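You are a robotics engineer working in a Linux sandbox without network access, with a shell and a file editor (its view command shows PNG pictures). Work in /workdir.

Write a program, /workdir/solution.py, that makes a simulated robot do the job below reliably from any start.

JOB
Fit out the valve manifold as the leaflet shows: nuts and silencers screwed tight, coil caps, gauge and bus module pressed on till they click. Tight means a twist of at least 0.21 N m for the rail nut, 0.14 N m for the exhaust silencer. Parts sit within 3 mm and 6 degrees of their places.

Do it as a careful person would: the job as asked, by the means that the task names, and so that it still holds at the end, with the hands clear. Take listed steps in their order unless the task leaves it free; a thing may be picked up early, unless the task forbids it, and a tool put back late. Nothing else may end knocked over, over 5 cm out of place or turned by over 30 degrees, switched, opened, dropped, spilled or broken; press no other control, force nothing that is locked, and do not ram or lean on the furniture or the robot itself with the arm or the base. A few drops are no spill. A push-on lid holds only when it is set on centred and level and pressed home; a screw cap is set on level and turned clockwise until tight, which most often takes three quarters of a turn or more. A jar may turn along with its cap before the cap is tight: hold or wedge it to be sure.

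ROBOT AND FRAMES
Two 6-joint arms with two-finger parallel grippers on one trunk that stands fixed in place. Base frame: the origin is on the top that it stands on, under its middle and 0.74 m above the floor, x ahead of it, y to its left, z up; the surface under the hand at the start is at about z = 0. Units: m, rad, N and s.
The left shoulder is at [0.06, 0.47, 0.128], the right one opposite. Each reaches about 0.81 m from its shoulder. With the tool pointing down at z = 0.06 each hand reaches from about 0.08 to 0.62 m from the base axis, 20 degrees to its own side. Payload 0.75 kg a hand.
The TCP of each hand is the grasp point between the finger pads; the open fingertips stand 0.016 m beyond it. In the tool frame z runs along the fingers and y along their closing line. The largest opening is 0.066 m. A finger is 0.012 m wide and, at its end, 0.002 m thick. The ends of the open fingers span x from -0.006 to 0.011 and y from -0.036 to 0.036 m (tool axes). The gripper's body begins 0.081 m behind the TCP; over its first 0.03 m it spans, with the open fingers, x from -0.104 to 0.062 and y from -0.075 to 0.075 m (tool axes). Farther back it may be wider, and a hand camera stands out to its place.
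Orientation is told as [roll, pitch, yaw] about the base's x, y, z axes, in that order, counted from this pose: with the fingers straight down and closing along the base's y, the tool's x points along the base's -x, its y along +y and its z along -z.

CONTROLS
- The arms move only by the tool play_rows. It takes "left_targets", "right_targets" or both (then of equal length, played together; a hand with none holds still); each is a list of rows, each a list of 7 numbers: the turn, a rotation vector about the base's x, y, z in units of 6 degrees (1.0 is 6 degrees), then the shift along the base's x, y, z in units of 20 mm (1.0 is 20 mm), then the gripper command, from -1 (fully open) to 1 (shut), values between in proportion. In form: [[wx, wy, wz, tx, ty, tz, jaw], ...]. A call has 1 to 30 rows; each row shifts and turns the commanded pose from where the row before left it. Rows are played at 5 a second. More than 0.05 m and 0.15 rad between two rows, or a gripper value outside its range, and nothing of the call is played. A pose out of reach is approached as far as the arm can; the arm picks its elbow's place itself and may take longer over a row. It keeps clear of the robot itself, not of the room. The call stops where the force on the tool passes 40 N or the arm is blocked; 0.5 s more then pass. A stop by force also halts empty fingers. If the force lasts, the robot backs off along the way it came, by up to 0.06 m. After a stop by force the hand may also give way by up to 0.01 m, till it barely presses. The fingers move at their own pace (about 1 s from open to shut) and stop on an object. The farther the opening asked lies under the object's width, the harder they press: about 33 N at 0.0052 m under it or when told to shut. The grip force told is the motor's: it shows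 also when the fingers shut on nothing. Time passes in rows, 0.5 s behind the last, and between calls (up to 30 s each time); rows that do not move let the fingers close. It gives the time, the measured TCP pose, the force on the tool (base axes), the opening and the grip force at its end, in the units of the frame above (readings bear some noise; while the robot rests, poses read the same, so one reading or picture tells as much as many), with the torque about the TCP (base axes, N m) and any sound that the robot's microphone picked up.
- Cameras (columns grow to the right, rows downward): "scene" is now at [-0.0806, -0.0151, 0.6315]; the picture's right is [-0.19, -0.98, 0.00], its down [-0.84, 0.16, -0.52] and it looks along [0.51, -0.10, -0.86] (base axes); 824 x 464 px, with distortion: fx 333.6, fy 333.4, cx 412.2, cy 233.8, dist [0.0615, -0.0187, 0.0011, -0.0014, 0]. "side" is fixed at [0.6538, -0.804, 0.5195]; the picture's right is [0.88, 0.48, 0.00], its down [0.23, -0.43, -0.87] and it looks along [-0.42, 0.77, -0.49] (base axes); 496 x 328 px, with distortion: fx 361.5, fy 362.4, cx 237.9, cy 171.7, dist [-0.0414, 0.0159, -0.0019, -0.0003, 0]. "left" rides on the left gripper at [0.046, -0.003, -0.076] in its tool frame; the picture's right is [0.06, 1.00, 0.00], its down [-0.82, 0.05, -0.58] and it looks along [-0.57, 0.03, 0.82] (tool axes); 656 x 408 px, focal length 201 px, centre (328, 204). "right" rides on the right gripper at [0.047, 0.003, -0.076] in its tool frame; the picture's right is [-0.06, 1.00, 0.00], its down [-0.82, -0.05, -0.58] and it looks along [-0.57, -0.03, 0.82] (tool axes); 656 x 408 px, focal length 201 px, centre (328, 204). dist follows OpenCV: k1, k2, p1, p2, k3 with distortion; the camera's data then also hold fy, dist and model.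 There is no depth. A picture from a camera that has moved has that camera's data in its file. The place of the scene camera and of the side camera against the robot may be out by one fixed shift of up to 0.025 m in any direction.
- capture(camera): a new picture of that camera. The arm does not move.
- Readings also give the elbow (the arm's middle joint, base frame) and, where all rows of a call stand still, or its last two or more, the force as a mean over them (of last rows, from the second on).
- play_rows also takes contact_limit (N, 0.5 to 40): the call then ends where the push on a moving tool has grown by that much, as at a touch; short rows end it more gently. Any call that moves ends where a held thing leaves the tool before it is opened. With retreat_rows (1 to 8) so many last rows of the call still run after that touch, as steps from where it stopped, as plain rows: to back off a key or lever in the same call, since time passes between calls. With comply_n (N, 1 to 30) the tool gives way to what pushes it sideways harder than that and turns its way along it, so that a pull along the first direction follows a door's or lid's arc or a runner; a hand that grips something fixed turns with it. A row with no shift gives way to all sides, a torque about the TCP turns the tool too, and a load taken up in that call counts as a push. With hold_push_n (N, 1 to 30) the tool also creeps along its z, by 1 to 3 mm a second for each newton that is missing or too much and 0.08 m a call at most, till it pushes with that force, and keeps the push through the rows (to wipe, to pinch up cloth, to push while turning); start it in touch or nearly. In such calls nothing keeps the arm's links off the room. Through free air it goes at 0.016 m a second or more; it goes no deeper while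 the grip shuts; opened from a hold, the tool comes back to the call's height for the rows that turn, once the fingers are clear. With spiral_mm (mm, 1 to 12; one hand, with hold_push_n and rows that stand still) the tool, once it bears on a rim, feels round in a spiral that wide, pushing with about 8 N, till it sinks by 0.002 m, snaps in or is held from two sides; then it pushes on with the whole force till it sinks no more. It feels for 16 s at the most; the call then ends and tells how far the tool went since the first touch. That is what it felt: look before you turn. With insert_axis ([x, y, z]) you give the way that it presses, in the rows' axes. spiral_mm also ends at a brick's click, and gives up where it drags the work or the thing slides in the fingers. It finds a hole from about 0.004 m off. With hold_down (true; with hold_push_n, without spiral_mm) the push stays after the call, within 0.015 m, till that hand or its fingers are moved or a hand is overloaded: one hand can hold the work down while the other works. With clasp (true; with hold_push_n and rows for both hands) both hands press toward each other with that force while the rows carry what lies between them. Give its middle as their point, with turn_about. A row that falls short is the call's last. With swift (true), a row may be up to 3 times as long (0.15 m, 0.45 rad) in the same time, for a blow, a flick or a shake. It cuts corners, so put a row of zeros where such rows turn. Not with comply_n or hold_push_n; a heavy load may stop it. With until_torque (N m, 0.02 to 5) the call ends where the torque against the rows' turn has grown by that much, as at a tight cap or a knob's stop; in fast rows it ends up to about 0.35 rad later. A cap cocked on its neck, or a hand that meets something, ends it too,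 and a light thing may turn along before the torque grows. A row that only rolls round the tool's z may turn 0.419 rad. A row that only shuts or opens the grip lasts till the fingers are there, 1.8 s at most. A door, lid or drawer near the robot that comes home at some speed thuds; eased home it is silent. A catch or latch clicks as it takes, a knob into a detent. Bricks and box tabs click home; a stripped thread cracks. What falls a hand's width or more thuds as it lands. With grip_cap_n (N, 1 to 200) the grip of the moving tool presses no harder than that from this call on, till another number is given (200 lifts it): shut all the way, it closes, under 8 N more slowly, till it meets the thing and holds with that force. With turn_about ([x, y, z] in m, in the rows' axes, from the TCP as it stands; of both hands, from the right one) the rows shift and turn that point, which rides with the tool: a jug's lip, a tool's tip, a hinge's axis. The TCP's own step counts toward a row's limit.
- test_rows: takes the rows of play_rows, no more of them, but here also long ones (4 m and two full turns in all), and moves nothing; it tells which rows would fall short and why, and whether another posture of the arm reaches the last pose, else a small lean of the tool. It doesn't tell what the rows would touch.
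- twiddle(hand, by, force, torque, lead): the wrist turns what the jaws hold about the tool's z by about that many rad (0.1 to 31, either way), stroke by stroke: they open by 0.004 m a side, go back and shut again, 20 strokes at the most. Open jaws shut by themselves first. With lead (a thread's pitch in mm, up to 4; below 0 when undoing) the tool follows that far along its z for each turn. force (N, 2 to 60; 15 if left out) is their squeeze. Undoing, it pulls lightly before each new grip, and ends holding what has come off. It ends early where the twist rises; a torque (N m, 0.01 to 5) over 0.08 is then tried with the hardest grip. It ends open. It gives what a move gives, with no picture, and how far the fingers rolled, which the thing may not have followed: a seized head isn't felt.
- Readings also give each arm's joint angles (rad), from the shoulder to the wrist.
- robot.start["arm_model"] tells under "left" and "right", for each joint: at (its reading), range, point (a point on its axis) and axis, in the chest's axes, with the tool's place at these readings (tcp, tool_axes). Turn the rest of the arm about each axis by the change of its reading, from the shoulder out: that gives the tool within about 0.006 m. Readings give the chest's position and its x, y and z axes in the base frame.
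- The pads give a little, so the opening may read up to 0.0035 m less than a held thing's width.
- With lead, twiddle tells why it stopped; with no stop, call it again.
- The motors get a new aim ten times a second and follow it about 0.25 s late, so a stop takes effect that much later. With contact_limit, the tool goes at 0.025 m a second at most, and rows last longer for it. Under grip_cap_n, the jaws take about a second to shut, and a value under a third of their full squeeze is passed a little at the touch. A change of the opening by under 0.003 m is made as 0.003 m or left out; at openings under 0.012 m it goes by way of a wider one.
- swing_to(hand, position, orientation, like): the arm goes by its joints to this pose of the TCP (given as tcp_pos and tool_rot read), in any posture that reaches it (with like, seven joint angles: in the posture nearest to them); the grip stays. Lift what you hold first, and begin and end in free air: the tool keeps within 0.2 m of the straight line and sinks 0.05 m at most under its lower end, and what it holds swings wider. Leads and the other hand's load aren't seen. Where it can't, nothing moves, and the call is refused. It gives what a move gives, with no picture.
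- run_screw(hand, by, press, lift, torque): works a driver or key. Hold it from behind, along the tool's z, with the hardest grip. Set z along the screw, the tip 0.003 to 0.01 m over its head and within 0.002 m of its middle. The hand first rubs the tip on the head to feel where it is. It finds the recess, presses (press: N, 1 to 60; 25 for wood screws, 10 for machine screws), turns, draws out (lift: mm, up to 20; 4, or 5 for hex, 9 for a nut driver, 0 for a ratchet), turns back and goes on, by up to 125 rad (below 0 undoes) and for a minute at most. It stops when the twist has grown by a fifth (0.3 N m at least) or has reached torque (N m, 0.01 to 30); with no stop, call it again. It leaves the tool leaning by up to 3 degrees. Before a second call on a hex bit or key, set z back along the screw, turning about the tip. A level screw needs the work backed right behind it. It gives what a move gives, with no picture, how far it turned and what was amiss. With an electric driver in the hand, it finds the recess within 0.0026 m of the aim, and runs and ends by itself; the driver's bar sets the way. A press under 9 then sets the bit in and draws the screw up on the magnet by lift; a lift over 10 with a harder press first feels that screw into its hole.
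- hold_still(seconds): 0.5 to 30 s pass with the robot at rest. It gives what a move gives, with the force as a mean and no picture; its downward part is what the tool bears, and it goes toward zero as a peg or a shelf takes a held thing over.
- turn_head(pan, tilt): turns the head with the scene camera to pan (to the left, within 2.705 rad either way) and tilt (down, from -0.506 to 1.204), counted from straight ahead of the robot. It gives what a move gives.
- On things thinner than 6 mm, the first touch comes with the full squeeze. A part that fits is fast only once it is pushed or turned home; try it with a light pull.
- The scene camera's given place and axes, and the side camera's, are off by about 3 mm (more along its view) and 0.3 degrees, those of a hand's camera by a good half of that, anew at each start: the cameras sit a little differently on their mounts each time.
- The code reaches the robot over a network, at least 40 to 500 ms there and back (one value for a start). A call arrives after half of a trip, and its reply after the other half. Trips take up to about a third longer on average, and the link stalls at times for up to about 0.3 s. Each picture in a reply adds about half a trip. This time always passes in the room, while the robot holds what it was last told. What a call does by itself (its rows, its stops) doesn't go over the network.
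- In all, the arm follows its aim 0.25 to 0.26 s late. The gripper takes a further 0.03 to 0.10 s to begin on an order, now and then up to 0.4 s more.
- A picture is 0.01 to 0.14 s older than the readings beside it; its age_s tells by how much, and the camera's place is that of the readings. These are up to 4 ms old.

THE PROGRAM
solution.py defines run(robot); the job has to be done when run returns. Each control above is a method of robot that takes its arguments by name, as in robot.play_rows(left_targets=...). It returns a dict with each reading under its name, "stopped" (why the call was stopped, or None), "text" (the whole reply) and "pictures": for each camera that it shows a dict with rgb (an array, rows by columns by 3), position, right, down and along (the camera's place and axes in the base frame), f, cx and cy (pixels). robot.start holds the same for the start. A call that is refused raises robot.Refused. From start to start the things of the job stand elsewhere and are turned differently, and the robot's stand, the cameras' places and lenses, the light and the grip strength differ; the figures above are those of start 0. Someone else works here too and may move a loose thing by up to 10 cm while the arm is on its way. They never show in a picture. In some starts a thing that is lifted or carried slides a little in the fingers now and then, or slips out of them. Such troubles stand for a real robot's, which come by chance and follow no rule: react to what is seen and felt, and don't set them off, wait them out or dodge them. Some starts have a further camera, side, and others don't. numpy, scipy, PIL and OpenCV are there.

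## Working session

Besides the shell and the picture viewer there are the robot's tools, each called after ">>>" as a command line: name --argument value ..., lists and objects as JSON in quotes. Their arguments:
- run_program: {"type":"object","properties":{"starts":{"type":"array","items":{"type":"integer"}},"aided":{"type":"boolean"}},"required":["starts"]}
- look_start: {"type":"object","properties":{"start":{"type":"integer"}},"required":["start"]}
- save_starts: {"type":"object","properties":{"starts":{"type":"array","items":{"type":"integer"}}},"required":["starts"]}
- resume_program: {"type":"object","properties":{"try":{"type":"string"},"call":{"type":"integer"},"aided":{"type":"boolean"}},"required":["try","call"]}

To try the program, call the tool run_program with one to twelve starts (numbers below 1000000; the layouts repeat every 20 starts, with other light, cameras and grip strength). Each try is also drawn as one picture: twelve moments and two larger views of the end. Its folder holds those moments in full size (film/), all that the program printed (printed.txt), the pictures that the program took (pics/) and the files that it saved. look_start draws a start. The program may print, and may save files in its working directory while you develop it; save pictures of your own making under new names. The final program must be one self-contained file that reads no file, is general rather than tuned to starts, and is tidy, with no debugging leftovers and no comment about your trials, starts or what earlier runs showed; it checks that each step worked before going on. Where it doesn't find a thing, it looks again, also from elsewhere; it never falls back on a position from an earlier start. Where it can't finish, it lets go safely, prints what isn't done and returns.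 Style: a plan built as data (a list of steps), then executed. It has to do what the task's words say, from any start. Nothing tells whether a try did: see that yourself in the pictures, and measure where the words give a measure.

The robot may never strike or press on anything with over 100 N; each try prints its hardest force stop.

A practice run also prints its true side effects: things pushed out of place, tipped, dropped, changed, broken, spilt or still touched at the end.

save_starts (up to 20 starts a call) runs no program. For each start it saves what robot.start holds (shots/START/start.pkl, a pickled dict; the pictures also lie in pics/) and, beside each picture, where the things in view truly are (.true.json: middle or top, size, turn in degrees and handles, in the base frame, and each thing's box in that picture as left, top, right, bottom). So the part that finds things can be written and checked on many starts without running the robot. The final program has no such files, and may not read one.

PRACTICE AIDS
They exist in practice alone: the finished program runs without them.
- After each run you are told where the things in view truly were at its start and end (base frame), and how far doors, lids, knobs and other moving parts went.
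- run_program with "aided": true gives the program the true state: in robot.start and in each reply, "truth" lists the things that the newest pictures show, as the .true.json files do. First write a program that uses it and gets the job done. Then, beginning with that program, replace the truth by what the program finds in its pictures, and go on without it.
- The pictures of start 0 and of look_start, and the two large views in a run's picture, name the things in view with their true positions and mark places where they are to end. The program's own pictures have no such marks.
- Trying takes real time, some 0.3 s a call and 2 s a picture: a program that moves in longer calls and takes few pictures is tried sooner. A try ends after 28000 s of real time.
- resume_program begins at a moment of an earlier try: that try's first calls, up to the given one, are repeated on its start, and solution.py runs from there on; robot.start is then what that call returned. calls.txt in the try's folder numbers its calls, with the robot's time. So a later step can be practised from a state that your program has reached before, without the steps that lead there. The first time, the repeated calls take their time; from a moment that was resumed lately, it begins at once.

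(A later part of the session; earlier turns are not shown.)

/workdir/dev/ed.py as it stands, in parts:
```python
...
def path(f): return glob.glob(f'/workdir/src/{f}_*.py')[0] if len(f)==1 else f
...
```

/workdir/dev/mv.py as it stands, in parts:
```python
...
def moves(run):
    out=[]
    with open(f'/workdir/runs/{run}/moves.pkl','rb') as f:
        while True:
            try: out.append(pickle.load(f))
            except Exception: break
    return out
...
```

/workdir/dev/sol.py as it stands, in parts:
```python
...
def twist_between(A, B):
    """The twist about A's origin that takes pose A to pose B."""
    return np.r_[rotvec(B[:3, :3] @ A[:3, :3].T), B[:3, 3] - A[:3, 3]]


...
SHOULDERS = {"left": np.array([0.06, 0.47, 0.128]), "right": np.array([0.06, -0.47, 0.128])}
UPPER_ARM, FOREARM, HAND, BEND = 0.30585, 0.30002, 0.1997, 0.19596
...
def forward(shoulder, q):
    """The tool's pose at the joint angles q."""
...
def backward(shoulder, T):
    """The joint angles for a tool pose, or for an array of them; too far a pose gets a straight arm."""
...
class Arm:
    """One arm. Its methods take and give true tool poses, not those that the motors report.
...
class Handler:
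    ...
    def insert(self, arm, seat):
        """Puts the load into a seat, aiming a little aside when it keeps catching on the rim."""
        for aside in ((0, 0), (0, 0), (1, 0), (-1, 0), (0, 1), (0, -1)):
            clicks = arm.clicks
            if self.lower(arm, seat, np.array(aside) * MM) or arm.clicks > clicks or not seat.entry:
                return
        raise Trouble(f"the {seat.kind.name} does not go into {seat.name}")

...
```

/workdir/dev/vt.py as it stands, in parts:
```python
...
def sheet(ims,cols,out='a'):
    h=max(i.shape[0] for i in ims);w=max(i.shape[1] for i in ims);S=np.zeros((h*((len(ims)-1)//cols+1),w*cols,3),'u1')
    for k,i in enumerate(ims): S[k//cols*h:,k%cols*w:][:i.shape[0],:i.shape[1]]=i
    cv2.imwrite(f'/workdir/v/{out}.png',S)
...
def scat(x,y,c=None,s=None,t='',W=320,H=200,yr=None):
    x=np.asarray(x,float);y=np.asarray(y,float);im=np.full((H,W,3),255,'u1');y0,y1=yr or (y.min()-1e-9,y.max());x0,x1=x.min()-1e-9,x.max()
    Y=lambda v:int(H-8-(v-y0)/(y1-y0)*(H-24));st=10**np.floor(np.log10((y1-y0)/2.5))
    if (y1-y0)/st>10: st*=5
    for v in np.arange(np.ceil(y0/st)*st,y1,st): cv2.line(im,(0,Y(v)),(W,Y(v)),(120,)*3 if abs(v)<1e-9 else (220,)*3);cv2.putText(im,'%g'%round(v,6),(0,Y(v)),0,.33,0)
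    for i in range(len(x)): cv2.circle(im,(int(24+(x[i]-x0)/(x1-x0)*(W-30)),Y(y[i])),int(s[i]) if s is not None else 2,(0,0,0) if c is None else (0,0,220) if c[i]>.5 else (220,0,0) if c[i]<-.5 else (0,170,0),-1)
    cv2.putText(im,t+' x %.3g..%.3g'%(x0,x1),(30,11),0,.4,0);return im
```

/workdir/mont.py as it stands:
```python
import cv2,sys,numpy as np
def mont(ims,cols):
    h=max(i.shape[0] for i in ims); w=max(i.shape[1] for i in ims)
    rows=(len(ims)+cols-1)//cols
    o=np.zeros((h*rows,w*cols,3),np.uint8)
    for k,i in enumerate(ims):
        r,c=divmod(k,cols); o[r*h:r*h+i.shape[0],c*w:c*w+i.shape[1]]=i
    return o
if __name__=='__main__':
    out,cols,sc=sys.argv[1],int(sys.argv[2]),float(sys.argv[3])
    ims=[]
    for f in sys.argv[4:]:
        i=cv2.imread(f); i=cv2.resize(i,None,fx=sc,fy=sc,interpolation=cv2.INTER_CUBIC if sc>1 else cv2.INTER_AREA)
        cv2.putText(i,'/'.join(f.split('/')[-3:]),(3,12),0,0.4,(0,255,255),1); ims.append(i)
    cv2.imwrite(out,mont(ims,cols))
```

```bash
cd /workdir && cat src/i_handling.py src/j_fitting.py src/k_plan.py; cat dev/trace.py; cat dev/ed.py
```

```text
# ------------------------------------------------------------------------------------ handling

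def raised(T, height):
    return shift(z=height) @ T


class Handler:
    """Moves the arms about the bench: to look, to pick parts up and to bring them somewhere."""

    HEADROOM = 0.108
    # Views of the manifold for the calibration: (mm along it, distance, roll, tilt out, tilt aside).
    VIEWS = ((80, 0.24, -55, 5, 0), (70, 0.19, -140, 10, 0), (90, 0.19, -40, 0, 20),
             (50, 0.19, 40, 25, 0), (80, 0.19, 125, 10, -15))

    def __init__(self, robot):
        self.robot = robot
        self.arms = [Arm(robot, name) for name in SHOULDERS]
        self.bench = None

    def get_bearings(self):
        """Finds the manifold, calibrates both arms against it and surveys the table."""
        for arm in self.arms:
            arm.follow(arm.route(arm.tool, self.parking(arm), 0.2))
        data = self.robot.capture(camera="scene")["pictures"]["scene"]
        manifold = find_manifold(Picture(data))
        if manifold is None:
            raise Trouble("the manifold is not in sight")
        self.bench = Bench(self.arms, manifold, find_leaflet(Picture(data), manifold))
        for arm in self.arms:
            arm.elbow_room = 0.17 + manifold[1, 3] * np.sign(arm.shoulder[1])
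            self.calibrate(arm)
        picture = self.bench.overview(self.robot.capture(camera="scene")["pictures"]["scene"])
        self.bench.leaflet = inverse(self.bench.manifold) @ find_leaflet(picture, self.bench.manifold)
        self.bench.survey(picture)

    def calibrate(self, arm):
        side = np.sign(arm.shoulder[1])
        for along, distance, roll, *tilt in self.VIEWS:
            target = apply(self.bench.manifold, [-side * along * MM, 0, DECK * MM])
            T = arm.viewpoint(target, distance, side * roll * DEG, np.array(tilt) * DEG)
            self.travel(arm, arm.eased(raised(T, max(0.125 - T[2, 3], 0))))
            self.bench.look(arm)
        self.park(arm)

    @staticmethod
    def parking(arm):
        return pose(DOWNWARD, arm.shoulder * [1, 0.95, 0] + [0.3, 0, 0.25])

    def park(self, arm):
        if norm(arm.tool[:3, 3] - self.parking(arm)[:3, 3]) > 0.05:
            self.travel(arm, self.parking(arm))

    def stand_clear(self):
        for arm in self.arms if self.bench else ():
            self.park(arm)

    def travel(self, arm, goal):
        """Takes a hand, with its load, over everything on the table to a pose."""
        for other in self.arms:
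            if other is not arm and norm(goal - self.parking(arm)) > 0:
                self.park(other)
        start, placed = arm.tool, self.bench.placed()
        load = apply(arm.hold, arm.load.kind.shape.corners) if arm.load else HAND_POINTS[:6]
        height = self.HEADROOM + max(-(load @ T[2, :3]).min() for T in (start, goal))

        def gap(path):
            return min(min(hand_gap(T, arm.jaw, placed), gap_to(apply(T, load), placed)) for T in path)

        wanted = min(12 * MM, gap([start, goal]) - 2 * MM)
        ways = [arm.route(start, goal, height + extra, inset)
                for extra in (0, 0.08) for inset in (0, 0.12)]
        if norm(twist_between(start, goal) / np.repeat([1.0, 0.05], 3)) < 1:
            ways.insert(0, arm.sweep(start, goal))
        way = next((way for way in ways if gap(way) > wanted), None) or max(ways, key=gap)
        if not arm.follow(way):
            raise Trouble(f"the {arm.name} arm was stopped on its way")

    def view(self, target, distance=0.17):
        """A picture of a point from the hand that gets there more easily, or None."""
        options = [(arm, arm.viewpoint(target, distance, roll * DEG, (tilt * DEG, 0)), tilt)
                   for arm in self.arms for roll in range(-120, 121, 60)
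                   for tilt in range(-30, 61, 15)]
        options.sort(key=lambda o: o[0].strain(o[1]) + abs(o[2]) / 30 + 0.1 * norm(o[1] - o[0].tool))
        for arm, T, _ in options:
            if arm.strain(T) < 1 and hand_gap(T, WIDEST, self.bench.placed()) > 0.015:
                arm.jaw = WIDEST
                self.travel(arm, T)
                return self.bench.look(arm)
        return None

    def survey_near(self, target, distance=0.17):
        picture = self.view(target, distance)
        if picture:
            self.bench.survey(picture, within=1.5 * distance)

    def survey_all(self, camera):
        self.stand_clear()
        self.bench.survey(self.bench.overview(self.robot.capture(camera=camera)["pictures"][camera]))

    def surveys(self, kind):
        """Surveys one place after another, the likeliest first, and pauses after each."""
        bench = self.bench
        for part in [part for part in bench.ruled_out if part.kind is kind][-1:]:
            yield self.survey_near(part.middle * [1, 1, 0], 0.23)
        for camera in sorted({"scene", "side"} & set(self.robot.start["pictures"])):
            yield self.survey_all(camera)
        for part in bench.loose():
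            alike = part.kind.colour in LOOKALIKES.get(kind.colour, [kind.colour])
            if alike and part.seen_from > bench.CLOSE:
                yield self.survey_near(part.middle)
        for y, x in itertools.product(np.linspace(-0.56, 0.56, 8), (0.12, 0.3, 0.48)):
            yield self.survey_near(np.array([x, y, 0]), 0.23)

    def search(self, kind):
        """Looks about till all parts of a kind are known; those that turn up are seen from near."""
        bench, known = self.bench, list(self.bench.parts)
        for _ in self.surveys(kind) if bench.missing(kind) else ():
            for part in bench.loose(kind):
                if part not in known and part.seen_from > bench.CLOSE:
                    self.survey_near(part.middle)
            if not bench.missing(kind):
                return

    def choose(self, seat):
        """The loose part that is best taken to a seat, and the first grasp of it."""
        bench = self.bench
        self.search(seat.kind)

        def effort(planner):
            grasp = planner.grasp(planner.part.pose, [seat])
            in_the_way = gap_to(planner.part.middle[None], bench.placed()[:1]) < 0.03
            return not (in_the_way and planner.part.middle[2] > DECK * MM), grasp.cost if grasp else np.inf

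        for planner in sorted((Planner(bench, part) for part in bench.loose(seat.kind)), key=effort):
            grasp = planner.first_move(seat)
            if grasp:
                log('  choose', grasp.arm.name, 'cost %.1f' % grasp.cost, grasp.seat.name, planner.part.pose[:3, 3] / MM, 'slant %.0f' % (180 - lean(grasp.pick) / DEG))  # DEV
                return planner.part, grasp
        for part in bench.loose(seat.kind):
            bench.forget(part)
        raise Trouble(f"no {seat.kind.name} was found that can be gripped")

    def approach(self, part, grasp):
        """Brings a hand over a part and has a close look; gives the grasp as it then has to be."""
        bench, name = self.bench, part.kind.name
        for looks in range(5):
            arm = grasp.arm
            over = arm.eased(raised(grasp.pick, max(0.04, 0.075 - grasp.pick[2, 3])))
            miss = twist_between(arm.tool, over)
            if looks and norm(miss[3:]) < 0.015 and norm(miss[:3]) < 0.3:
                return grasp
            arm.jaw, part.seen_from = grasp.pick_opening, 1.0
            self.travel(arm, over)
            bench.survey(bench.look(arm), within=0.22)
            if part in bench.parts and part.seen_from > bench.CLOSE:
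                self.survey_near(part.middle)
            if part not in bench.parts:
                raise Trouble(f"the {name} is not where it was")
            grasp = Planner(bench, part).grasp(part.pose, [grasp.seat])
            if grasp is None:
                raise Trouble(f"the {name} can't be gripped as planned")
        raise Trouble(f"the {name} can't be made out")

    def pick(self, part, grasp):
        """Picks a part up; gives the grasp that was used."""
        grasp = self.approach(part, grasp)
        arm, over = grasp.arm, grasp.arm.tool
        if abs(arm.jaw - grasp.pick_opening) > MM:
            arm.set_jaw(grasp.pick_opening)
        arm.move(raised(grasp.pick, min(0.028, over[2, 3] - grasp.pick[2, 3])), 0.01)
        arm.move(raised(grasp.pick, 2 * MM), 0.007, free=False)
        if norm(arm.tool[:3, 3] - grasp.pick[:3, 3]) < 7 * MM:
            arm.settle(grasp.pick, tries=2)
            log('  pick miss', twist_between(grasp.pick, arm.tool)[3:] / MM, 'cost %.1f' % grasp.cost)  # DEV
            miss = apply(inverse(arm.tool), grasp.pick[:3, 3])
            arm.set_jaw(0)
            if abs(arm.opening + 1.5 * MM - grasp.width) < 4 * MM:
                arm.load, arm.hold = part, shift(*miss * [1, 0, 1]) @ grasp.hold
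                return grasp
            arm.set_jaw(grasp.pick_opening)
        arm.move(over)
        raise Trouble(f"the fingers missed the {part.kind.name}")

    def lower(self, arm, seat, aside=np.zeros(2)):
        """Brings the load over a seat and lowers it; tells whether it went in."""
        bench, shape = self.bench, seat.kind.shape
        foot = shape.corners[shape.corners[:, 2] < MM]

        def at(height):
            return shift(*aside, height) @ bench.goal(seat) @ inverse(arm.hold)

        def miss():
            return apply(arm.tool @ arm.hold, foot) - apply(at(0) @ arm.hold, foot)

        self.travel(arm, arm.eased(at(seat.entry + 18 * MM)))
        for height in (12, 7):
            bench.look(arm)
            arm.move(at(seat.entry + height * MM))
        bench.look(arm)
        for height in np.geomspace(4, 1.2, 6 if seat.entry else 1):
            arm.move(at(seat.entry + height * MM))
            if norm(miss()[:, :2], axis=1).max() < 0.4 * MM + shape.radius / 400:
                break
        log('  hover', off(arm.tool @ arm.hold, bench.goal(seat)), 'slant %.0f' % (180 - lean(arm.tool) / DEG))  # DEV
        count = 2 + int((seat.entry - seat.rest) / (3 * MM))
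        for height in np.linspace(seat.entry - MM, seat.rest - 2.5 * MM, count):
            moved = arm.move(at(height), free=False)
            log('   down', off(arm.tool @ arm.hold, bench.goal(seat)), 'to %.1f' % (height / MM))  # DEV
            if not moved or miss()[:, 2].mean() > height + 3 * MM:
                break
        bench.look(arm)
        log('  lowered', seat.kind.name, bench.sits(seat, arm.tool @ arm.hold), off(arm.tool @ arm.hold, bench.goal(seat)), truth_near(seat.kind.name, arm.tool[:3, 3]))  # DEV
        return bench.sits(seat, arm.tool @ arm.hold)

    def insert(self, arm, seat):
        """Puts the load into a seat, aiming a little aside when it keeps catching on the rim."""
        for aside in ((0, 0), (0, 0), (1, 0), (-1, 0), (0, 1), (0, -1)):
            clicks = arm.clicks
            if self.lower(arm, seat, np.array(aside) * MM) or arm.clicks > clicks or not seat.entry:
                return
        raise Trouble(f"the {seat.kind.name} does not go into {seat.name}")

    def withdraw(self, arm, opening):
        """Opens the fingers and lifts them clear."""
        arm.load = None
        arm.relax()
        arm.set_jaw(opening)
        near = raised(arm.tool, 0.02)
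        arm.follow(straight(arm.tool, near, 0.01) + straight(near, arm.eased(raised(near, 0.025))))

    def let_go(self, arm, opening):
        """Leaves the load where it is and looks how it has come to rest."""
        part, part.pose = arm.load, arm.tool @ arm.hold
        self.withdraw(arm, opening)
        picture = self.bench.look(arm)
        if not self.bench.locate(picture, part):
            self.bench.check(picture, part)

    def recover(self):
        """Frees both hands after some trouble."""
        for arm in self.arms:
            if arm.dropped:
                arm.dropped.pose = arm.tool @ arm.hold
                self.bench.forget(arm.dropped)
                arm.dropped = None
                arm.move(arm.eased(raised(arm.tool, 0.04)))
            elif arm.load:
                seat, opening = Planner(self.bench, arm.load).spare_seat(arm)
                self.insert(arm, seat)
                self.let_go(arm, opening)


# ------------------------------------------------------------------------------------- fitting

class Fitter(Handler):
    """Carries out the steps of the plan; each raises Trouble unless it is seen or felt to work."""

    PUSHES = (6, 12, 17, 22, 26, 30)
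    STROKE = 4.7
    WRIST_FRICTION = 0.08
    # For each thread: its pitch, and the twist that makes it tight.
    THREADS = {NUT: (1.25 * MM, 0.21), SILENCER: (1.0 * MM, 0.14)}

    def __init__(self, robot):
        super().__init__(robot)
        self.fitted = {}

    @property
    def clicks(self):
        return sum(arm.clicks for arm in self.arms)

    def confirm(self, seat, part):
        """Notes that a part sits in a seat, if it does."""
        part.fitted = part in self.bench.parts and self.bench.sits(seat, part.pose)
        self.fitted[seat] = part
        log('  confirm', seat.name, part.fitted, off(part.pose, self.bench.goal(seat)))  # DEV
        if not part.fitted:
            del self.fitted[seat]
            raise Trouble(f"the {seat.kind.name} does not sit right on {seat.name}")

    def set_on(self, seat, press=False):
        """Fetches a part and puts it in its seat; tells whether it clicked."""
        for _ in range(5):
            part, grasp = self.choose(seat)
            grasp, clicks = self.pick(part, grasp), self.clicks
            arrived = grasp.seat.name == seat.name
            self.insert(grasp.arm, grasp.seat)
            if arrived and press:
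                self.push(grasp.arm, clicks)
            self.let_go(grasp.arm, grasp.drop_opening)
            if arrived:
                self.confirm(seat, part)
                return self.clicks > clicks
        raise Trouble(f"the {seat.kind.name} can't be turned the right way")

    def push(self, arm, clicks):
        """Pushes down, harder and harder, till there have been more clicks than so many."""
        T = raised(arm.tool, -1.5 * MM)
        for force in self.PUSHES:
            if self.clicks > clicks or not arm.follow([T], free=False, push=force):
                break
            log('   pushed', force)  # DEV

    def upright_over(self, seat, height):
        """The arm that best reaches a seat from straight above, and its tool's pose there."""
        T = raised(self.bench.goal(seat), height) @ pose(rot_z(90 * DEG) @ DOWNWARD)
        return min(self.arms, key=lambda arm: norm(T[:3, 3] - arm.shoulder)), T

    def press_on(self, seat):
        """Puts a part on and presses it till it clicks, if need be with the shut fingertips."""
        if seat not in self.fitted and self.set_on(seat, press=True):
            return
        top = 1 - cast([(seat.kind.shape, np.eye(4))], UP, -UP[None])[0][0] + FINGERTIP
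        arm, T = self.upright_over(seat, top + 0.03)
        arm.jaw, clicks = 0.0, self.clicks
        self.travel(arm, arm.eased(T))
        self.bench.look(arm)
        for height in (12, 7, 4):
            arm.move(self.upright_over(seat, top + height * MM)[1])
        arm.move(self.upright_over(seat, top - MM)[1], free=False)
        self.push(arm, clicks)
        self.withdraw(arm, 0)
        if self.clicks <= clicks:
            self.inspect(seat)
            raise Trouble(f"the {seat.kind.name} does not click")

    def height_on(self, seat, arm):
        """Looks how far a screwed part still is from the end of its thread."""
        part = self.fitted[seat]
        if not self.bench.locate(self.bench.look(arm), part, leeway(0, (0.2, 0.2, 2))):
            self.withdraw(arm, arm.jaw)
            self.inspect(seat)
            raise Trouble(f"the {seat.kind.name} can't be made out")
        return part.pose[2, 3] - self.bench.goal(seat)[2, 3]

    def strokes(self, seat):
        """Grips a screwed part anew for one stroke after another; yields the arm and the turn left."""
        (*_, level), _, width, _ = seat.kind.grips[0]
        part, opening = self.fitted[seat], (width + 10) * MM
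        height = part.pose[2, 3] - self.bench.goal(seat)[2, 3]
        part.pose = raised(self.bench.goal(seat), height)
        arm, _ = self.upright_over(seat, 0)

        def gripping():
            T = self.upright_over(seat, height + (level + 8) * MM)[1]
            return T @ pose(rot_z(-self.STROKE / 2 - arm.joints_for(T)[5]))

        arm.jaw = opening
        self.travel(arm, arm.eased(raised(gripping(), 0.035)))
        height = self.height_on(seat, arm)
        arm.move(raised(gripping(), 0.026))
        arm.move(raised(gripping(), 2 * MM), 0.01)
        for _ in range(16):
            height = self.height_on(seat, arm)
            arm.settle(gripping())
            log('  grip', 'height %.2f' % (height / MM), off(arm.tool, gripping()))  # DEV
            arm.set_jaw(0)
            arm.follow([raised(arm.tool, -0.5 * MM)], free=False, push=3 * (height > seat.rest - MM))
            yield arm, opening, 2 * np.pi * height / self.THREADS[seat.kind][0]
            arm.relax()
            arm.set_jaw(opening)
            arm.roll(-self.STROKE / 2 - arm.joints[5])
        self.withdraw(arm, opening)
        raise Trouble(f"the {seat.kind.name} does not get tight")

    def run_down(self, seat):
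        """Screws a nut down to just short of the rail, which it would lever up if it bore alone."""
        for arm, opening, left in self.strokes(seat):
            turn = min(left - 5, self.STROKE)
            if turn < 0.5 or not arm.roll(turn, until_torque=0.15) and left < 8 or turn < self.STROKE:
                self.withdraw(arm, opening)
                return

    def tighten(self, seat):
        """Screws a part down till it has twice withstood the twist that makes it tight."""
        stiff = 0
        for arm, opening, left in self.strokes(seat):
            if not stiff:
                turn, step = (self.STROKE, 0.4) if left > self.STROKE + 4 else (3.5, 0.12)
                if arm.roll(turn, step, until_torque=0.15):
                    continue
            stiff = stiff + 1 if self.withstands(arm, self.THREADS[seat.kind][1]) else 0
            if stiff >= 2 and left < 9:
                self.withdraw(arm, opening)
                return

    def withstands(self, arm, torque):
        """Turns on little by little; tells whether the twist gets over a torque and stays there."""
        twists = [0, 0]
        for _ in range(8):
            arm.roll(0.07)
            twists.append(arm.twist - self.WRIST_FRICTION)
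            if np.mean(twists[-3:]) > torque:
                return True
        return False

    def inspect(self, *seats):
        """Looks whether the parts still sit in their seats."""
        bench, picture = self.bench, None
        for seat in sorted(seats, key=lambda seat: seat.place[0, 3]):
            part = self.fitted[seat]
            if (picture is None or norm(part.middle - picture.pose[:3, 3]) > 0.2
                    or exposure(picture, seat.kind.shape, part.pose, bench.placed(but=part)) < 0.7):
                picture = self.view(part.middle)
            if picture and not bench.locate(picture, part, leeway(1.5, 2)):
                bench.check(picture, part)
            self.confirm(seat, part)


# ------------------------------------------------------------------------------------ the plan

def seat_for(kind, name, at, level, entry, rest=0):
    return Seat(name, kind, shift(*np.r_[at, DECK + level] * MM), entry * MM, rest * MM)


LINE_UP = (BLUE_VALVE, GREEN_VALVE, BLUE_VALVE, PLATE, GREEN_VALVE, BLUE_VALVE)
STATION_SEATS = [seat_for(kind, f"station {k + 1}", STATIONS[k], 0, 7)
                 for k, kind in enumerate(LINE_UP)]
RAIL_SEAT = seat_for(RAIL, "the studs", np.mean(STUDS, axis=0), 34, 24)
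NUT_SEATS = [seat_for(NUT, f"stud {k + 1}", at, 46, 12, 7.5) for k, at in enumerate(STUDS)]
SILENCER_SEATS = [seat_for(SILENCER, f"exhaust {k + 1}", at, -9, 9, 4)
                  for k, at in enumerate(PORTS[1:])]
PRESSED_SEATS = [seat_for(BUS_MODULE, "the connector", CONNECTOR, 0, 7.7, 1),
                 seat_for(GAUGE, "the gauge port", PORTS[0], -10, 10, 1),
                 *(seat_for(CAP, f"coil {k + 1}", (x, y + 15), 30, 8, 1)
                   for k, (x, y) in enumerate(STATIONS) if LINE_UP[k] is not PLATE)]

# Each step is an action followed by the seats that it concerns.
PLAN = [
    (Fitter.get_bearings,),
    *((Fitter.set_on, seat) for seat in STATION_SEATS),
    (Fitter.inspect, *STATION_SEATS),
    (Fitter.set_on, RAIL_SEAT),
    (Fitter.set_on, NUT_SEATS[0]),
    (Fitter.run_down, NUT_SEATS[0]),
    (Fitter.set_on, NUT_SEATS[1]),
    (Fitter.tighten, NUT_SEATS[1]),
    (Fitter.tighten, NUT_SEATS[0]),
    *((action, seat) for seat in SILENCER_SEATS for action in (Fitter.set_on, Fitter.tighten)),
    *((Fitter.press_on, seat) for seat in PRESSED_SEATS),
    (Fitter.inspect, *NUT_SEATS, *SILENCER_SEATS, *PRESSED_SEATS),
]
TRIES = 8


def describe(step):
    action, *seats = step
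    return " ".join([action.__name__.replace("_", " "),
                     ", ".join(f"{seat.kind.name} ({seat.name})" for seat in seats)]).strip()


def attempt(fitter, action, *seats):
    """Frees the hands if need be and carries out an action; tells whether it worked."""
    log('=====', describe((action, *seats)))  # DEV
    try:
        fitter.recover()
        action(fitter, *seats)
        return True
    except (Trouble, fitter.robot.Refused) as trouble:
        print(f"{describe((action, *seats[:1]))}: {trouble}")
        log('TROUBLE', trouble)  # DEV
        return False


def run(robot):
    robot = Spy(robot)  # DEV
    fitter, done, tries = Fitter(robot), [], Counter()
    while len(done) < len(PLAN):
        step = next(step for step in PLAN if step not in done)
        tries[step] += 1
        if tries[step] > TRIES:
            break
        if attempt(fitter, *step):
            done.append(step)
        done = [step for step in done if all(seat in fitter.fitted for seat in step[1:])]
    any(attempt(fitter, Fitter.stand_clear) for _ in range(3))
    for step in PLAN:
        if step not in done:
            print("Not done:", describe(step))
    if len(done) == len(PLAN):
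        print("The manifold is fitted out.")
import pickle,time,os,traceback
np.set_printoptions(precision=1,suppress=True,linewidth=200)
_LOG=open('log.txt','w'); _N=[0]; _T={}
def log(*a): print(*a,file=_LOG,flush=True)
_STD=('_tcp_pos','_tool_rot','_contact_force','_ft_torque','_opening','_finger_force','_joint angles','_elbow','chest','head pan','clock','joints allow','_mean force','stops so far')
_BIN=open('moves.pkl','wb')
def trace(arm,rows,opts):
    r=arm.reply; extra=[l for l in r['text'].splitlines() if not any(k in l.split(':')[0] for k in _STD)]
    pickle.dump(dict(arm=arm.name,rows=rows,opts=opts,reply={k:v for k,v in r.items() if k not in('truth','pictures')},aim=arm.aim,drag=arm.drag.copy(),reading=arm.reading,load=arm.load and arm.load.kind.name,by=[f.name for f in traceback.extract_stack()[-6:-2]]),_BIN);_BIN.flush()
    log('%.1f'%r['clock'],arm.name[0],'n%d'%len(rows),*[f'{k}={v}' for k,v in opts.items()],arm.tool[:3,3]*1e3,'F',arm.force.round(),'Mz %.2f'%r[arm.name+'_ft_torque'][2],'op %.1f/%.0f'%(arm.opening*1e3,r[arm.name+'_finger_force']),*extra)
def keep(pic,bench,arm):
    _N[0]+=1; os.makedirs('k',exist_ok=True)
    names={id(k.shape):k.name for k in KINDS}|{id(s):'L%d'%i for i,s in enumerate(LINKS)}|{id(s):'F%d'%i for i,s in FINGERS.items()}
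    d=dict(data=pic.data,pose=pic.pose,riders=[(names[id(s)],T) for s,T in pic.riders],manifold=bench.manifold,leaflet=bench.leaflet,parts=[(p.kind.name,p.pose,p.fitted,p.seen_from) for p in bench.lying()],truth=_T.get('truth'))
    if arm: d|=dict(tool=arm.tool,opening=arm.opening,load=arm.load and arm.load.kind.name,hold=arm.hold,arm=arm.name)
    pickle.dump(d,open('k/%03d.pkl'%_N[0],'wb')); log('  pic',_N[0],'cpu %.0f'%time.process_time()); return _N[0]
class Spy:
    def __init__(s,r): s.r=r
    def __getattr__(s,k): return getattr(s.r,k)
    def capture(s,**k):
        o=s.r.capture(**k); _T['truth']=o.get('truth'); ('heard' in o['text']) and log('CAPTURE',o['text']); return o
def truth_near(name,p):
    c=[t for t in _T.get('truth') or [] if t['name']==name]
    if not c: return None
    t=min(c,key=lambda t:norm(np.array(t['centre'])-p)); return t['centre'],t['yaw'],t['tilt'],t.get('foot_top_z')
def off(T,G):
    tw=twist_between(G,T); return 'r%s t%s'%(G[:3,:3].T@tw[:3]/DEG,G[:3,:3].T@tw[3:]/MM)
import glob
def path(f): return glob.glob(f'/workdir/src/{f}_*.py')[0] if len(f)==1 else f
def sub(f,a,b,n=1):
    f=path(f); s=open(f).read(); assert s.count(a)>=1,(f,a); assert n==0 or s.count(a)==1,('many',a); open(f,'w').write(s.replace(a,b))
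def cut(f,a,b,new):
    f=path(f); s=open(f).read(); i=s.index(a); j=s.index(b,i+1) if b else len(s); open(f,'w').write(s[:i]+new+s[j:])
```

```bash
cd /workdir && cat dev/mv.py; cat dev/t30.py; cat dev/vt.py; ls runs | tail -22; python - <<'E'
import sys; sys.path.insert(0,'dev')
from mv import moves
m=moves('016_start51')
print(m[40]['reply']['text']); print(m[40]['reply'].keys())
import collections
c=collections.Counter()
import re
for r in ['016_start51','016_start20','016_start26','016_start28','015_start20']:
    for x in moves(r):
        for l in x['reply']['text'].splitlines():
            if not any(k in l.split(':')[0] for k in ('_tcp_pos','_tool_rot','_contact_force','_ft_torque','_opening','_finger_force','_joint angles','_elbow','chest','head pan','clock','_mean force')):
                c[re.sub(r'[-\d.]+','#',l)[:260]]+=1
for k,v in c.most_common(): print(v,k)
E
```

```text
import pickle,sys,numpy as np
np.set_printoptions(precision=1,suppress=True,linewidth=220)
def moves(run):
    out=[]
    with open(f'/workdir/runs/{run}/moves.pkl','rb') as f:
        while True:
            try: out.append(pickle.load(f))
            except Exception: break
    return out
if __name__=='__main__':
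    run,t0,t1=sys.argv[1],float(sys.argv[2]),float(sys.argv[3])
    sys.path.insert(0,'/workdir/dev')
    from sol import *
    for m in moves(run):
        r=m['reply'];a=m['arm']
        if t0<=r['clock']<=t1:
            lag=twist_between(m['reading'],m['aim'])
            print('%.1f'%r['clock'],a[0],len(m['rows']),m['by'][-1][:6],m['reading'][:3,3]*1e3,'lag',(lag[:3]*1e3).round(),lag[3:]*1e3,'q6 %.3f'%backward(SHOULDERS[a],m['reading'])[5],'F',np.array(r[a+'_contact_force']).round(),'M',(np.array(r[a+'_ft_torque'])*100).round(),'op %.1f'%(r[a+'_opening']*1e3),(r['stopped'] or '')[:20])
from vt import *
from mv import moves
ims=[]
for i,ra in enumerate(sys.argv[1:]):
    run,a=ra.split(':');M=[m for m in moves(run) if m['arm'][0]==a];sh=SHOULDERS[M[0]['arm']]
    q=np.array([backward(sh,m['reading']) for m in M]);c=np.array([backward(sh,m['aim']) for m in M])
    up,fo,ha=np.sin([q[:,1]+BEND,q[:,1]+q[:,2],q[:,1]+q[:,2]+q[:,4]])
    sag=np.c_[0*up,12+18*up,17*fo-9,-14*np.sin(q[:,3])*np.sin(q[:,4]),5*ha-1.5,0*up]
    e=(c-q)*1e3+sag;dq=np.r_[np.zeros((1,6)),np.diff(q,axis=0)]*1e3;dr=np.array([m['drag'] for m in M]);n=np.array([len(m['rows']) for m in M])
    for j in range(5):
        d=np.where(n>7,dr[:,j],np.sign(dq[:,j])*(abs(dq[:,j])>1.5))
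        ims.append(scat(range(len(M)),e[:,j],d,np.where(n>7,3,1),f'{ra[9:]} q{j+1}'))
sheet(ims,5)
import sys; sys.path[:0]=['/workdir','/workdir/dev']
import pickle,json,time
from sol import *
import sol,kin
from mont import mont
np.set_printoptions(precision=2,suppress=True,linewidth=200)
def draw(pic,placed,sc=2,tracked=None,box=None,gam=1):
    im=pic.rgb[:,:,::-1]
    if gam!=1: im=255*(im/255)**gam
    x0,y0,x1,y1=box or (0,0,*pic.size)
    im=cv2.warpAffine(im.astype('u1'),np.array([[sc,0,(0.5-x0)*sc-.5],[0,sc,(0.5-y0)*sc-.5]],float),(int((x1-x0)*sc),int((y1-y0)*sc)),flags=cv2.INTER_CUBIC)
    if placed:
        line=outline(pic,placed,tracked if tracked is not None else range(len(placed)))
        for u in line.uv: cv2.circle(im,tuple(int(v) for v in (((u-[x0,y0]+.5)*sc-.5)*16).round()),12,(255,0,255),-1,cv2.LINE_AA,4)
    return im
def label(im,t): cv2.putText(im,str(t),(3,12),0,0.42,(0,255,255),1); return im
def free(r,t): return np.diag(np.r_[np.broadcast_to(r,3)*DEG,np.broadcast_to(t,3)*MM])
def oldpic(e):
    pic=Picture(e[5]); h=e[1]; tool=kin.tcp(e[4],h); pic.tool=tool; pic.mount=inverse(tool)@pic.pose
    pic.riders=fingers(inverse(pic.mount),e[4][h+'_opening']); return pic
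import glob
def kept(f):
    d=pickle.load(open(f,'rb'));pic=Picture(d['data']);pic.pose=d['pose'];pic.riders=[(s,T) for s,T in zip(FINGERS.values(),d['riders'])];pic.d=d;pic.name=f.split('start')[1].replace('/k/',':')[:-4];return pic
def tags(pat): return [(f,pickle.load(open(f,'rb'))['tag']) for f in sorted(glob.glob(f'/workdir/runs/{pat}/k/*.pkl'))]
def sheet(ims,cols,out='a'):
    h=max(i.shape[0] for i in ims);w=max(i.shape[1] for i in ims);S=np.zeros((h*((len(ims)-1)//cols+1),w*cols,3),'u1')
    for k,i in enumerate(ims): S[k//cols*h:,k%cols*w:][:i.shape[0],:i.shape[1]]=i
    cv2.imwrite(f'/workdir/v/{out}.png',S)
def tri(obs):
    A=0;b=0
    for pic,uv in obs:
        d=pic.pose[:3,:3]@pic.rays(np.array(uv,float))[0];P=np.eye(3)-np.outer(d,d);A=A+P;b=b+P@pic.pose[:3,3]
    p=np.linalg.solve(A,b);return p,[round(norm(pic.pixels(p)-uv),1) for pic,uv in obs]
KIND={k.name:k for k in KINDS}
def tpose(t): return pose(rot_z(t['yaw']*DEG),np.array(t['centre'])*[1,1,0])
SH={k.name:k.shape for k in KINDS}|{'L%d'%i:s for i,s in enumerate(LINKS)}|{'F%d'%i:s for i,s in FINGERS.items()}
def kept(run,n):
    f=glob.glob(f'/workdir/runs/{run}/k/{n:03d}.pkl')[0]
    d=pickle.load(open(f,'rb'));pic=Picture(d['data']);pic.pose=d['pose'];pic.riders=[(SH[s],T) for s,T in d['riders']];pic.d=d;pic.name=f.split('start')[1].replace('/k/',':')[:-4]
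    b=Bench([],d['manifold'],d['manifold']@d['leaflet']);b.parts=[Part(KIND[n],T,sf,fi) for n,T,fi,sf in d['parts']];pic.b=b;return pic
sol.log=print;sol.keep=lambda *a:0
def kept(run,n=None):
    f=run if n is None else glob.glob(f'/workdir/runs/{run}/k/{n:03d}.pkl')[0]
    d=pickle.load(open(f,'rb'))
    b=Bench([],d['manifold'],d['manifold']@d['leaflet']);b.parts=[Part(KIND[n],T,sf,fi) for n,T,fi,sf in d['parts']]
    pic=Picture(d['data'],d['pose'],[(SH[s],T) for s,T in d['riders']],b.placed());pic.d=d;pic.name=f.split('start')[1].replace('/k/',':')[:-4];pic.b=b;return pic
sol.off=lambda *a:'';sol.truth_near=lambda *a:''
def scat(x,y,c=None,s=None,t='',W=320,H=200,yr=None):
    x=np.asarray(x,float);y=np.asarray(y,float);im=np.full((H,W,3),255,'u1');y0,y1=yr or (y.min()-1e-9,y.max());x0,x1=x.min()-1e-9,x.max()
    Y=lambda v:int(H-8-(v-y0)/(y1-y0)*(H-24));st=10**np.floor(np.log10((y1-y0)/2.5))
    if (y1-y0)/st>10: st*=5
    for v in np.arange(np.ceil(y0/st)*st,y1,st): cv2.line(im,(0,Y(v)),(W,Y(v)),(120,)*3 if abs(v)<1e-9 else (220,)*3);cv2.putText(im,'%g'%round(v,6),(0,Y(v)),0,.33,0)
    for i in range(len(x)): cv2.circle(im,(int(24+(x[i]-x0)/(x1-x0)*(W-30)),Y(y[i])),int(s[i]) if s is not None else 2,(0,0,0) if c is None else (0,0,220) if c[i]>.5 else (220,0,0) if c[i]<-.5 else (0,170,0),-1)
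    cv2.putText(im,t+' x %.3g..%.3g'%(x0,x1),(30,11),0,.4,0);return im
009_start49
009_start52
010_start45
010_start46
010_start49
010_start52
010_start56
010_start58
011_start65
011_start66
011_start69
011_start72
011_start78
011_start79
012_start65
012_start72
013_start65
015_start20
016_start20
016_start26
016_start28
016_start51
clock: 142.4
left_tcp_pos: [0.3567, 0.4409, 0.2449]
left_tool_rot: [-0.021, 0.009, -0.014]
left_contact_force: [5.0, 0.0, 0.6]
left_mean force: [5.47, -0.66, 0.32]
left_ft_torque: [-0.04, 0.0, 0.0]
left_opening: 0.027
left_finger_force: 0.1
left_joint angles: [0.084, -0.195, 0.0, 1.731, 0.023, 1.614, 0.07]
left_elbow: [0.0602, 0.4699, 0.4339]
right_tcp_pos: [0.2132, -0.0343, 0.0258]
right_tool_rot: [-0.004, -0.019, -0.502]
right_contact_force: [1.4, 4.5, 5.1]
right_mean force: [0.8, 2.75, 5.49]
right_ft_torque: [-0.3, 0.18, -0.05]
right_opening: 0.0659
right_finger_force: 0.1
right_joint angles: [1.241, 0.501, 0.0, 1.546, -0.019, 1.101, 1.751]
right_elbow: [0.1241, -0.2838, 0.3632]
right joints allow a turn about the tool's z of: [1.222, -4.712]
chest position: [0.0001, -0.0001, 0.1281]
chest axes: [[1.0, 0.0, 0.0], [0.0, 1.0, 0.0], [0.0, 0.0, 1.0]]
head pan, tilt: [-0.042, 1.077]
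dict_keys(['stopped', 'text', 'clock', 'left_tcp_pos', 'left_tool_rot', 'left_contact_force', 'left_mean force', 'left_ft_torque', 'left_opening', 'left_finger_force', 'left_joint angles', 'left_elbow', 'right_tcp_pos', 'right_tool_rot', 'right_contact_force', 'right_mean force', 'right_ft_torque', 'right_opening', 'right_finger_force', 'right_joint angles', 'right_elbow', "right joints allow a turn about the tool's z of", 'chest position', 'chest axes', 'head pan, tilt'])
622 left joints allow a turn about the tool's z of: [#, #]
594 right joints allow a turn about the tool's z of: [#, #]
315 stops so far: #, the hardest at # N
9 stopped in row # (left hand): the force on the tool passed its limit at # N (the readings are from after the stop); the commanded pose is now the measured one
2 stopped in row # (right hand): the held thing left the tool; the commanded pose is now the measured one
```

```bash
cd /workdir/dev && export OMP_NUM_THREADS=1 && cat > t31.py <<'E'
from vt import *
from mv import moves
K=Arm.STIFFNESS
def jac(sh,q):
    T=forward(sh,q);return np.array([twist_between(T,forward(sh,q+s))/1e-5 for s in 1e-5*np.eye(6)]).T
def data(run,a):
    M=[m for m in moves(run) if m['arm'][0]==a];h=M[0]['arm'];sh=SHOULDERS[h]
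    q=np.array([backward(sh,m['reading']) for m in M]);c=np.array([backward(sh,m['aim']) for m in M])
    W=np.array([np.r_[m['reply'][h+'_ft_torque'],m['reply'].get(h+'_mean force',m['reply'][h+'_contact_force'])] for m in M])
    tau=np.array([jac(sh,x).T@w for x,w in zip(q,W)])
    return M,q,c,tau
if __name__=='__main__':
  ims=[]
  for ra in sys.argv[1:]:
    M,q,c,tau=data(*ra.split(':'))
    for j in range(6): ims.append(scat(-tau[:,j]/K[j]*1e3,(c-q)[:,j]*1e3,t=f'{ra[9:]} q{j+1}',W=260,yr=(-80,60)))
    for j in range(6): ims.append(scat(range(len(M)),(c-q+tau/K)[:,j]*1e3,t=f'{ra[9:]} q{j+1}',W=260,yr=(-50,30)))
  sheet(ims,6)
E
python t31.py 015_start20:l 016_start26:r
```

```text
(no output)
```

View /workdir/v/a.png

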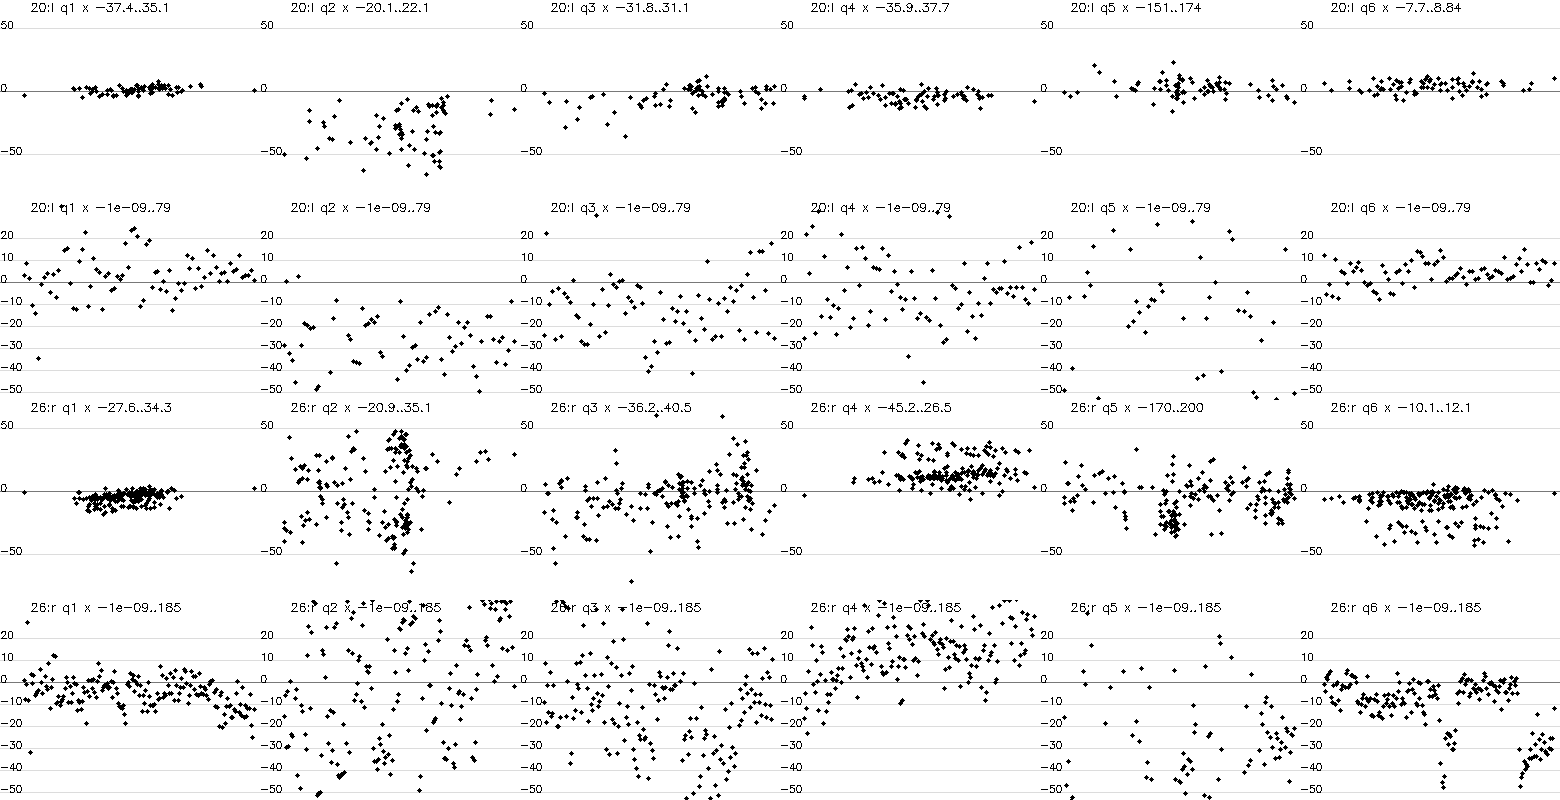

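```bash
cd /workdir/dev && export OMP_NUM_THREADS=1 && cat > t32.py <<'E'
from t31 import *
ims=[];R={j:[] for j in range(6)}
for run in ['015_start20','016_start20','016_start26','016_start28','016_start51']:
  for a in 'lr':
    M,q,c,tau=data(run,a);t=np.array([m['reply']['clock'] for m in M])
    dr=np.array([m['drag'] for m in M])
    for k in range(2,len(M)):
        if len(M[k]['rows'])>6 or M[k]['reply']['stopped'] or M[k-1]['reply']['stopped']: continue
        z=M[k]['reading'][2,3]
        for j in range(6):
            if abs(dr[k-1,j])>.9:
                s=np.sign(dr[k-1,j]); prev=(q[k-1,j]-q[k-2,j])*s
                if prev>1e-3 and abs(c[k,j]-c[k-1,j])<.12: R[j].append((s*(c[k,j]-c[k-1,j])*1e3,s*(q[k,j]-q[k-1,j])*1e3,s,np.sin(q[k,1]+BEND),t[k]-t[k-1]))
for j in range(6):
    r=np.array(R[j]);r=r[(r[:,0]<25)&(r[:,0]>(-90 if j==1 else -40))];ims.append(scat(r[:,0],r[:,1],r[:,2],t=f'q{j+1} dq vs dc',W=500,H=330,yr=(-30,25)))
sheet(ims,3)
r=np.array(R[1]);r=r[r[:,0]<-8];print(np.c_[r,r[:,0]-r[:,1]][np.argsort(r[:,3])].round(2)[::2])
E
python t32.py
```

```text
[[-119.9 -100.8    1.    -0.1    2.8  -19.1]
 [ -43.5  -10.2    1.    -0.     1.9  -33.2]
 [ -45.5  -10.2    1.    -0.     1.9  -35.3]
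 [ -45.3  -25.4    1.    -0.     3.3  -19.9]
 [ -49.5  -29.7   -1.    -0.     3.2  -19.8]
 [ -97.1  -78.    -1.     0.     1.7  -19.1]
 [ -70.8  -32.4   -1.     0.4    2.3  -38.4]
 [ -40.3   -4.7   -1.     0.4    1.8  -35.5]
 [ -40.9  -11.3   -1.     0.4    1.8  -29.7]
 [ -22.7    0.     1.     0.4    1.9  -22.8]
 [ -28.9    0.3    1.     0.4    1.4  -29.2]
 [ -37.8   -4.     1.     0.5    1.1  -33.8]
 [ -12.5   -0.2    1.     0.5    1.1  -12.3]
 [ -20.2    0.3    1.     0.5    2.3  -20.5]
 [ -12.     0.8    1.     0.5    1.1  -12.8]
 [ -59.3  -21.    -1.     0.6    5.9  -38.3]
 [ -28.7    1.     1.     0.6    1.1  -29.6]
 [ -18.1    2.    -1.     0.6    3.7  -20.2]
 [ -40.1  -13.4    1.     0.6    1.4  -26.7]
 [ -22.    -0.1    1.     0.6    1.1  -21.9]
 [ -45.3   -7.3    1.     0.7    1.8  -38. ]
 [ -45.3  -10.4    1.     0.7    1.8  -34.9]
 [ -61.3  -26.1   -1.     0.7    1.8  -35.2]
 [ -48.6  -16.6   -1.     0.7    1.8  -32. ]
 [ -22.1    0.8    1.     0.7    1.8  -22.9]
 [ -29.3    0.     1.     0.7    1.7  -29.3]
 [ -42.9  -10.4   -1.     0.7    1.4  -32.4]
 [ -44.7   -7.7    1.     0.7    1.1  -37. ]
 [ -42.4   -3.7   -1.     0.7    1.2  -38.6]
 [  -8.1    0.6    1.     0.7    1.2   -8.7]
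 [ -23.9    0.3    1.     0.7    2.5  -24.2]
 [ -59.5  -24.8    1.     0.8    2.2  -34.7]
 [ -26.4   -1.1    1.     0.8    1.2  -25.3]
 [ -46.3    1.8   -1.     0.8    2.1  -48.1]
 [ -62.1  -16.1   -1.     0.8    2.   -46.1]
 [ -45.6    0.8   -1.     0.8    2.1  -46.4]
 [ -25.8    1.3    1.     0.8    1.6  -27.1]
 [ -31.9   -1.2    1.     0.8    1.5  -30.7]
 [ -10.7   -1.5    1.     0.8    1.6   -9.2]
 [ -23.    -0.7    1.     0.8    1.6  -22.3]
 [ -49.3   -8.     1.     0.8    1.9  -41.3]
 [ -48.1   -4.5   -1.     0.8    1.9  -43.7]
 [ -45.9   -0.9   -1.     0.8    1.5  -44.9]
 [ -45.8   -0.6    1.     0.8    1.6  -45.2]
 [ -82.2  -44.    -1.     0.8    2.   -38.2]
 [ -23.7   -1.5    1.     0.8    2.   -22.2]
 [ -33.2    9.3   -1.     0.8    1.5  -42.5]
 [ -71.9  -25.7    1.     0.8    3.4  -46.2]
 [ -51.3  -10.4   -1.     0.8    2.6  -40.8]
 [ -17.1    1.9   -1.     0.8    1.8  -19. ]
 [ -24.7    0.8    1.     0.8    2.3  -25.6]
 [ -52.2   -0.1    1.     0.8    3.   -52.1]
 [ -32.6    3.3    1.     0.8    2.4  -35.9]
 [ -18.9    0.9    1.     0.8    2.5  -19.9]
 [ -54.4  -15.3    1.     0.8    2.6  -39. ]
 [ -42.5    0.3    1.     0.9    1.7  -42.8]
 [ -53.9  -13.1    1.     0.9    2.6  -40.7]
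 [ -27.7   -2.5    1.     0.9    1.5  -25.2]
 [ -28.6    1.5    1.     0.9    1.4  -30.1]
 [ -38.4    8.5   -1.     0.9    1.6  -46.9]
 [ -13.7    1.6   -1.     0.9    1.1  -15.3]
 [ -44.4   -0.4    1.     0.9    2.   -44. ]
 [ -47.7   -8.    -1.     0.9    3.   -39.7]
 [ -16.6    1.2    1.     0.9    1.1  -17.8]
 [  -9.8   -0.1   -1.     0.9    2.5   -9.7]
 [ -45.1   -3.6   -1.     0.9    1.6  -41.6]
 [ -20.5    0.6    1.     0.9    1.5  -21.1]
 [ -42.9   -2.8    1.     0.9    1.7  -40.1]
 [ -54.6   -1.8    1.     0.9    2.   -52.8]
 [ -46.8  -12.3    1.     0.9    2.5  -34.5]
 [ -46.3   -2.8   -1.     0.9    1.4  -43.5]
 [ -39.9    3.2   -1.     0.9    1.6  -43.2]
 [ -44.8   -7.2    1.     0.9    1.8  -37.6]
 [ -54.6   -2.3   -1.     0.9    1.5  -52.3]
 [ -15.    -5.1    1.     0.9    2.9   -9.8]
 [ -48.2   -9.9   -1.     0.9    1.4  -38.3]
 [ -50.1  -10.6   -1.     0.9    1.4  -39.5]
 [ -44.2   -1.7    1.     0.9    1.6  -42.5]
 [ -28.8   -1.2    1.     0.9    1.8  -27.5]
 [-106.3   -1.1    1.     0.9    2.  -105.1]]
```

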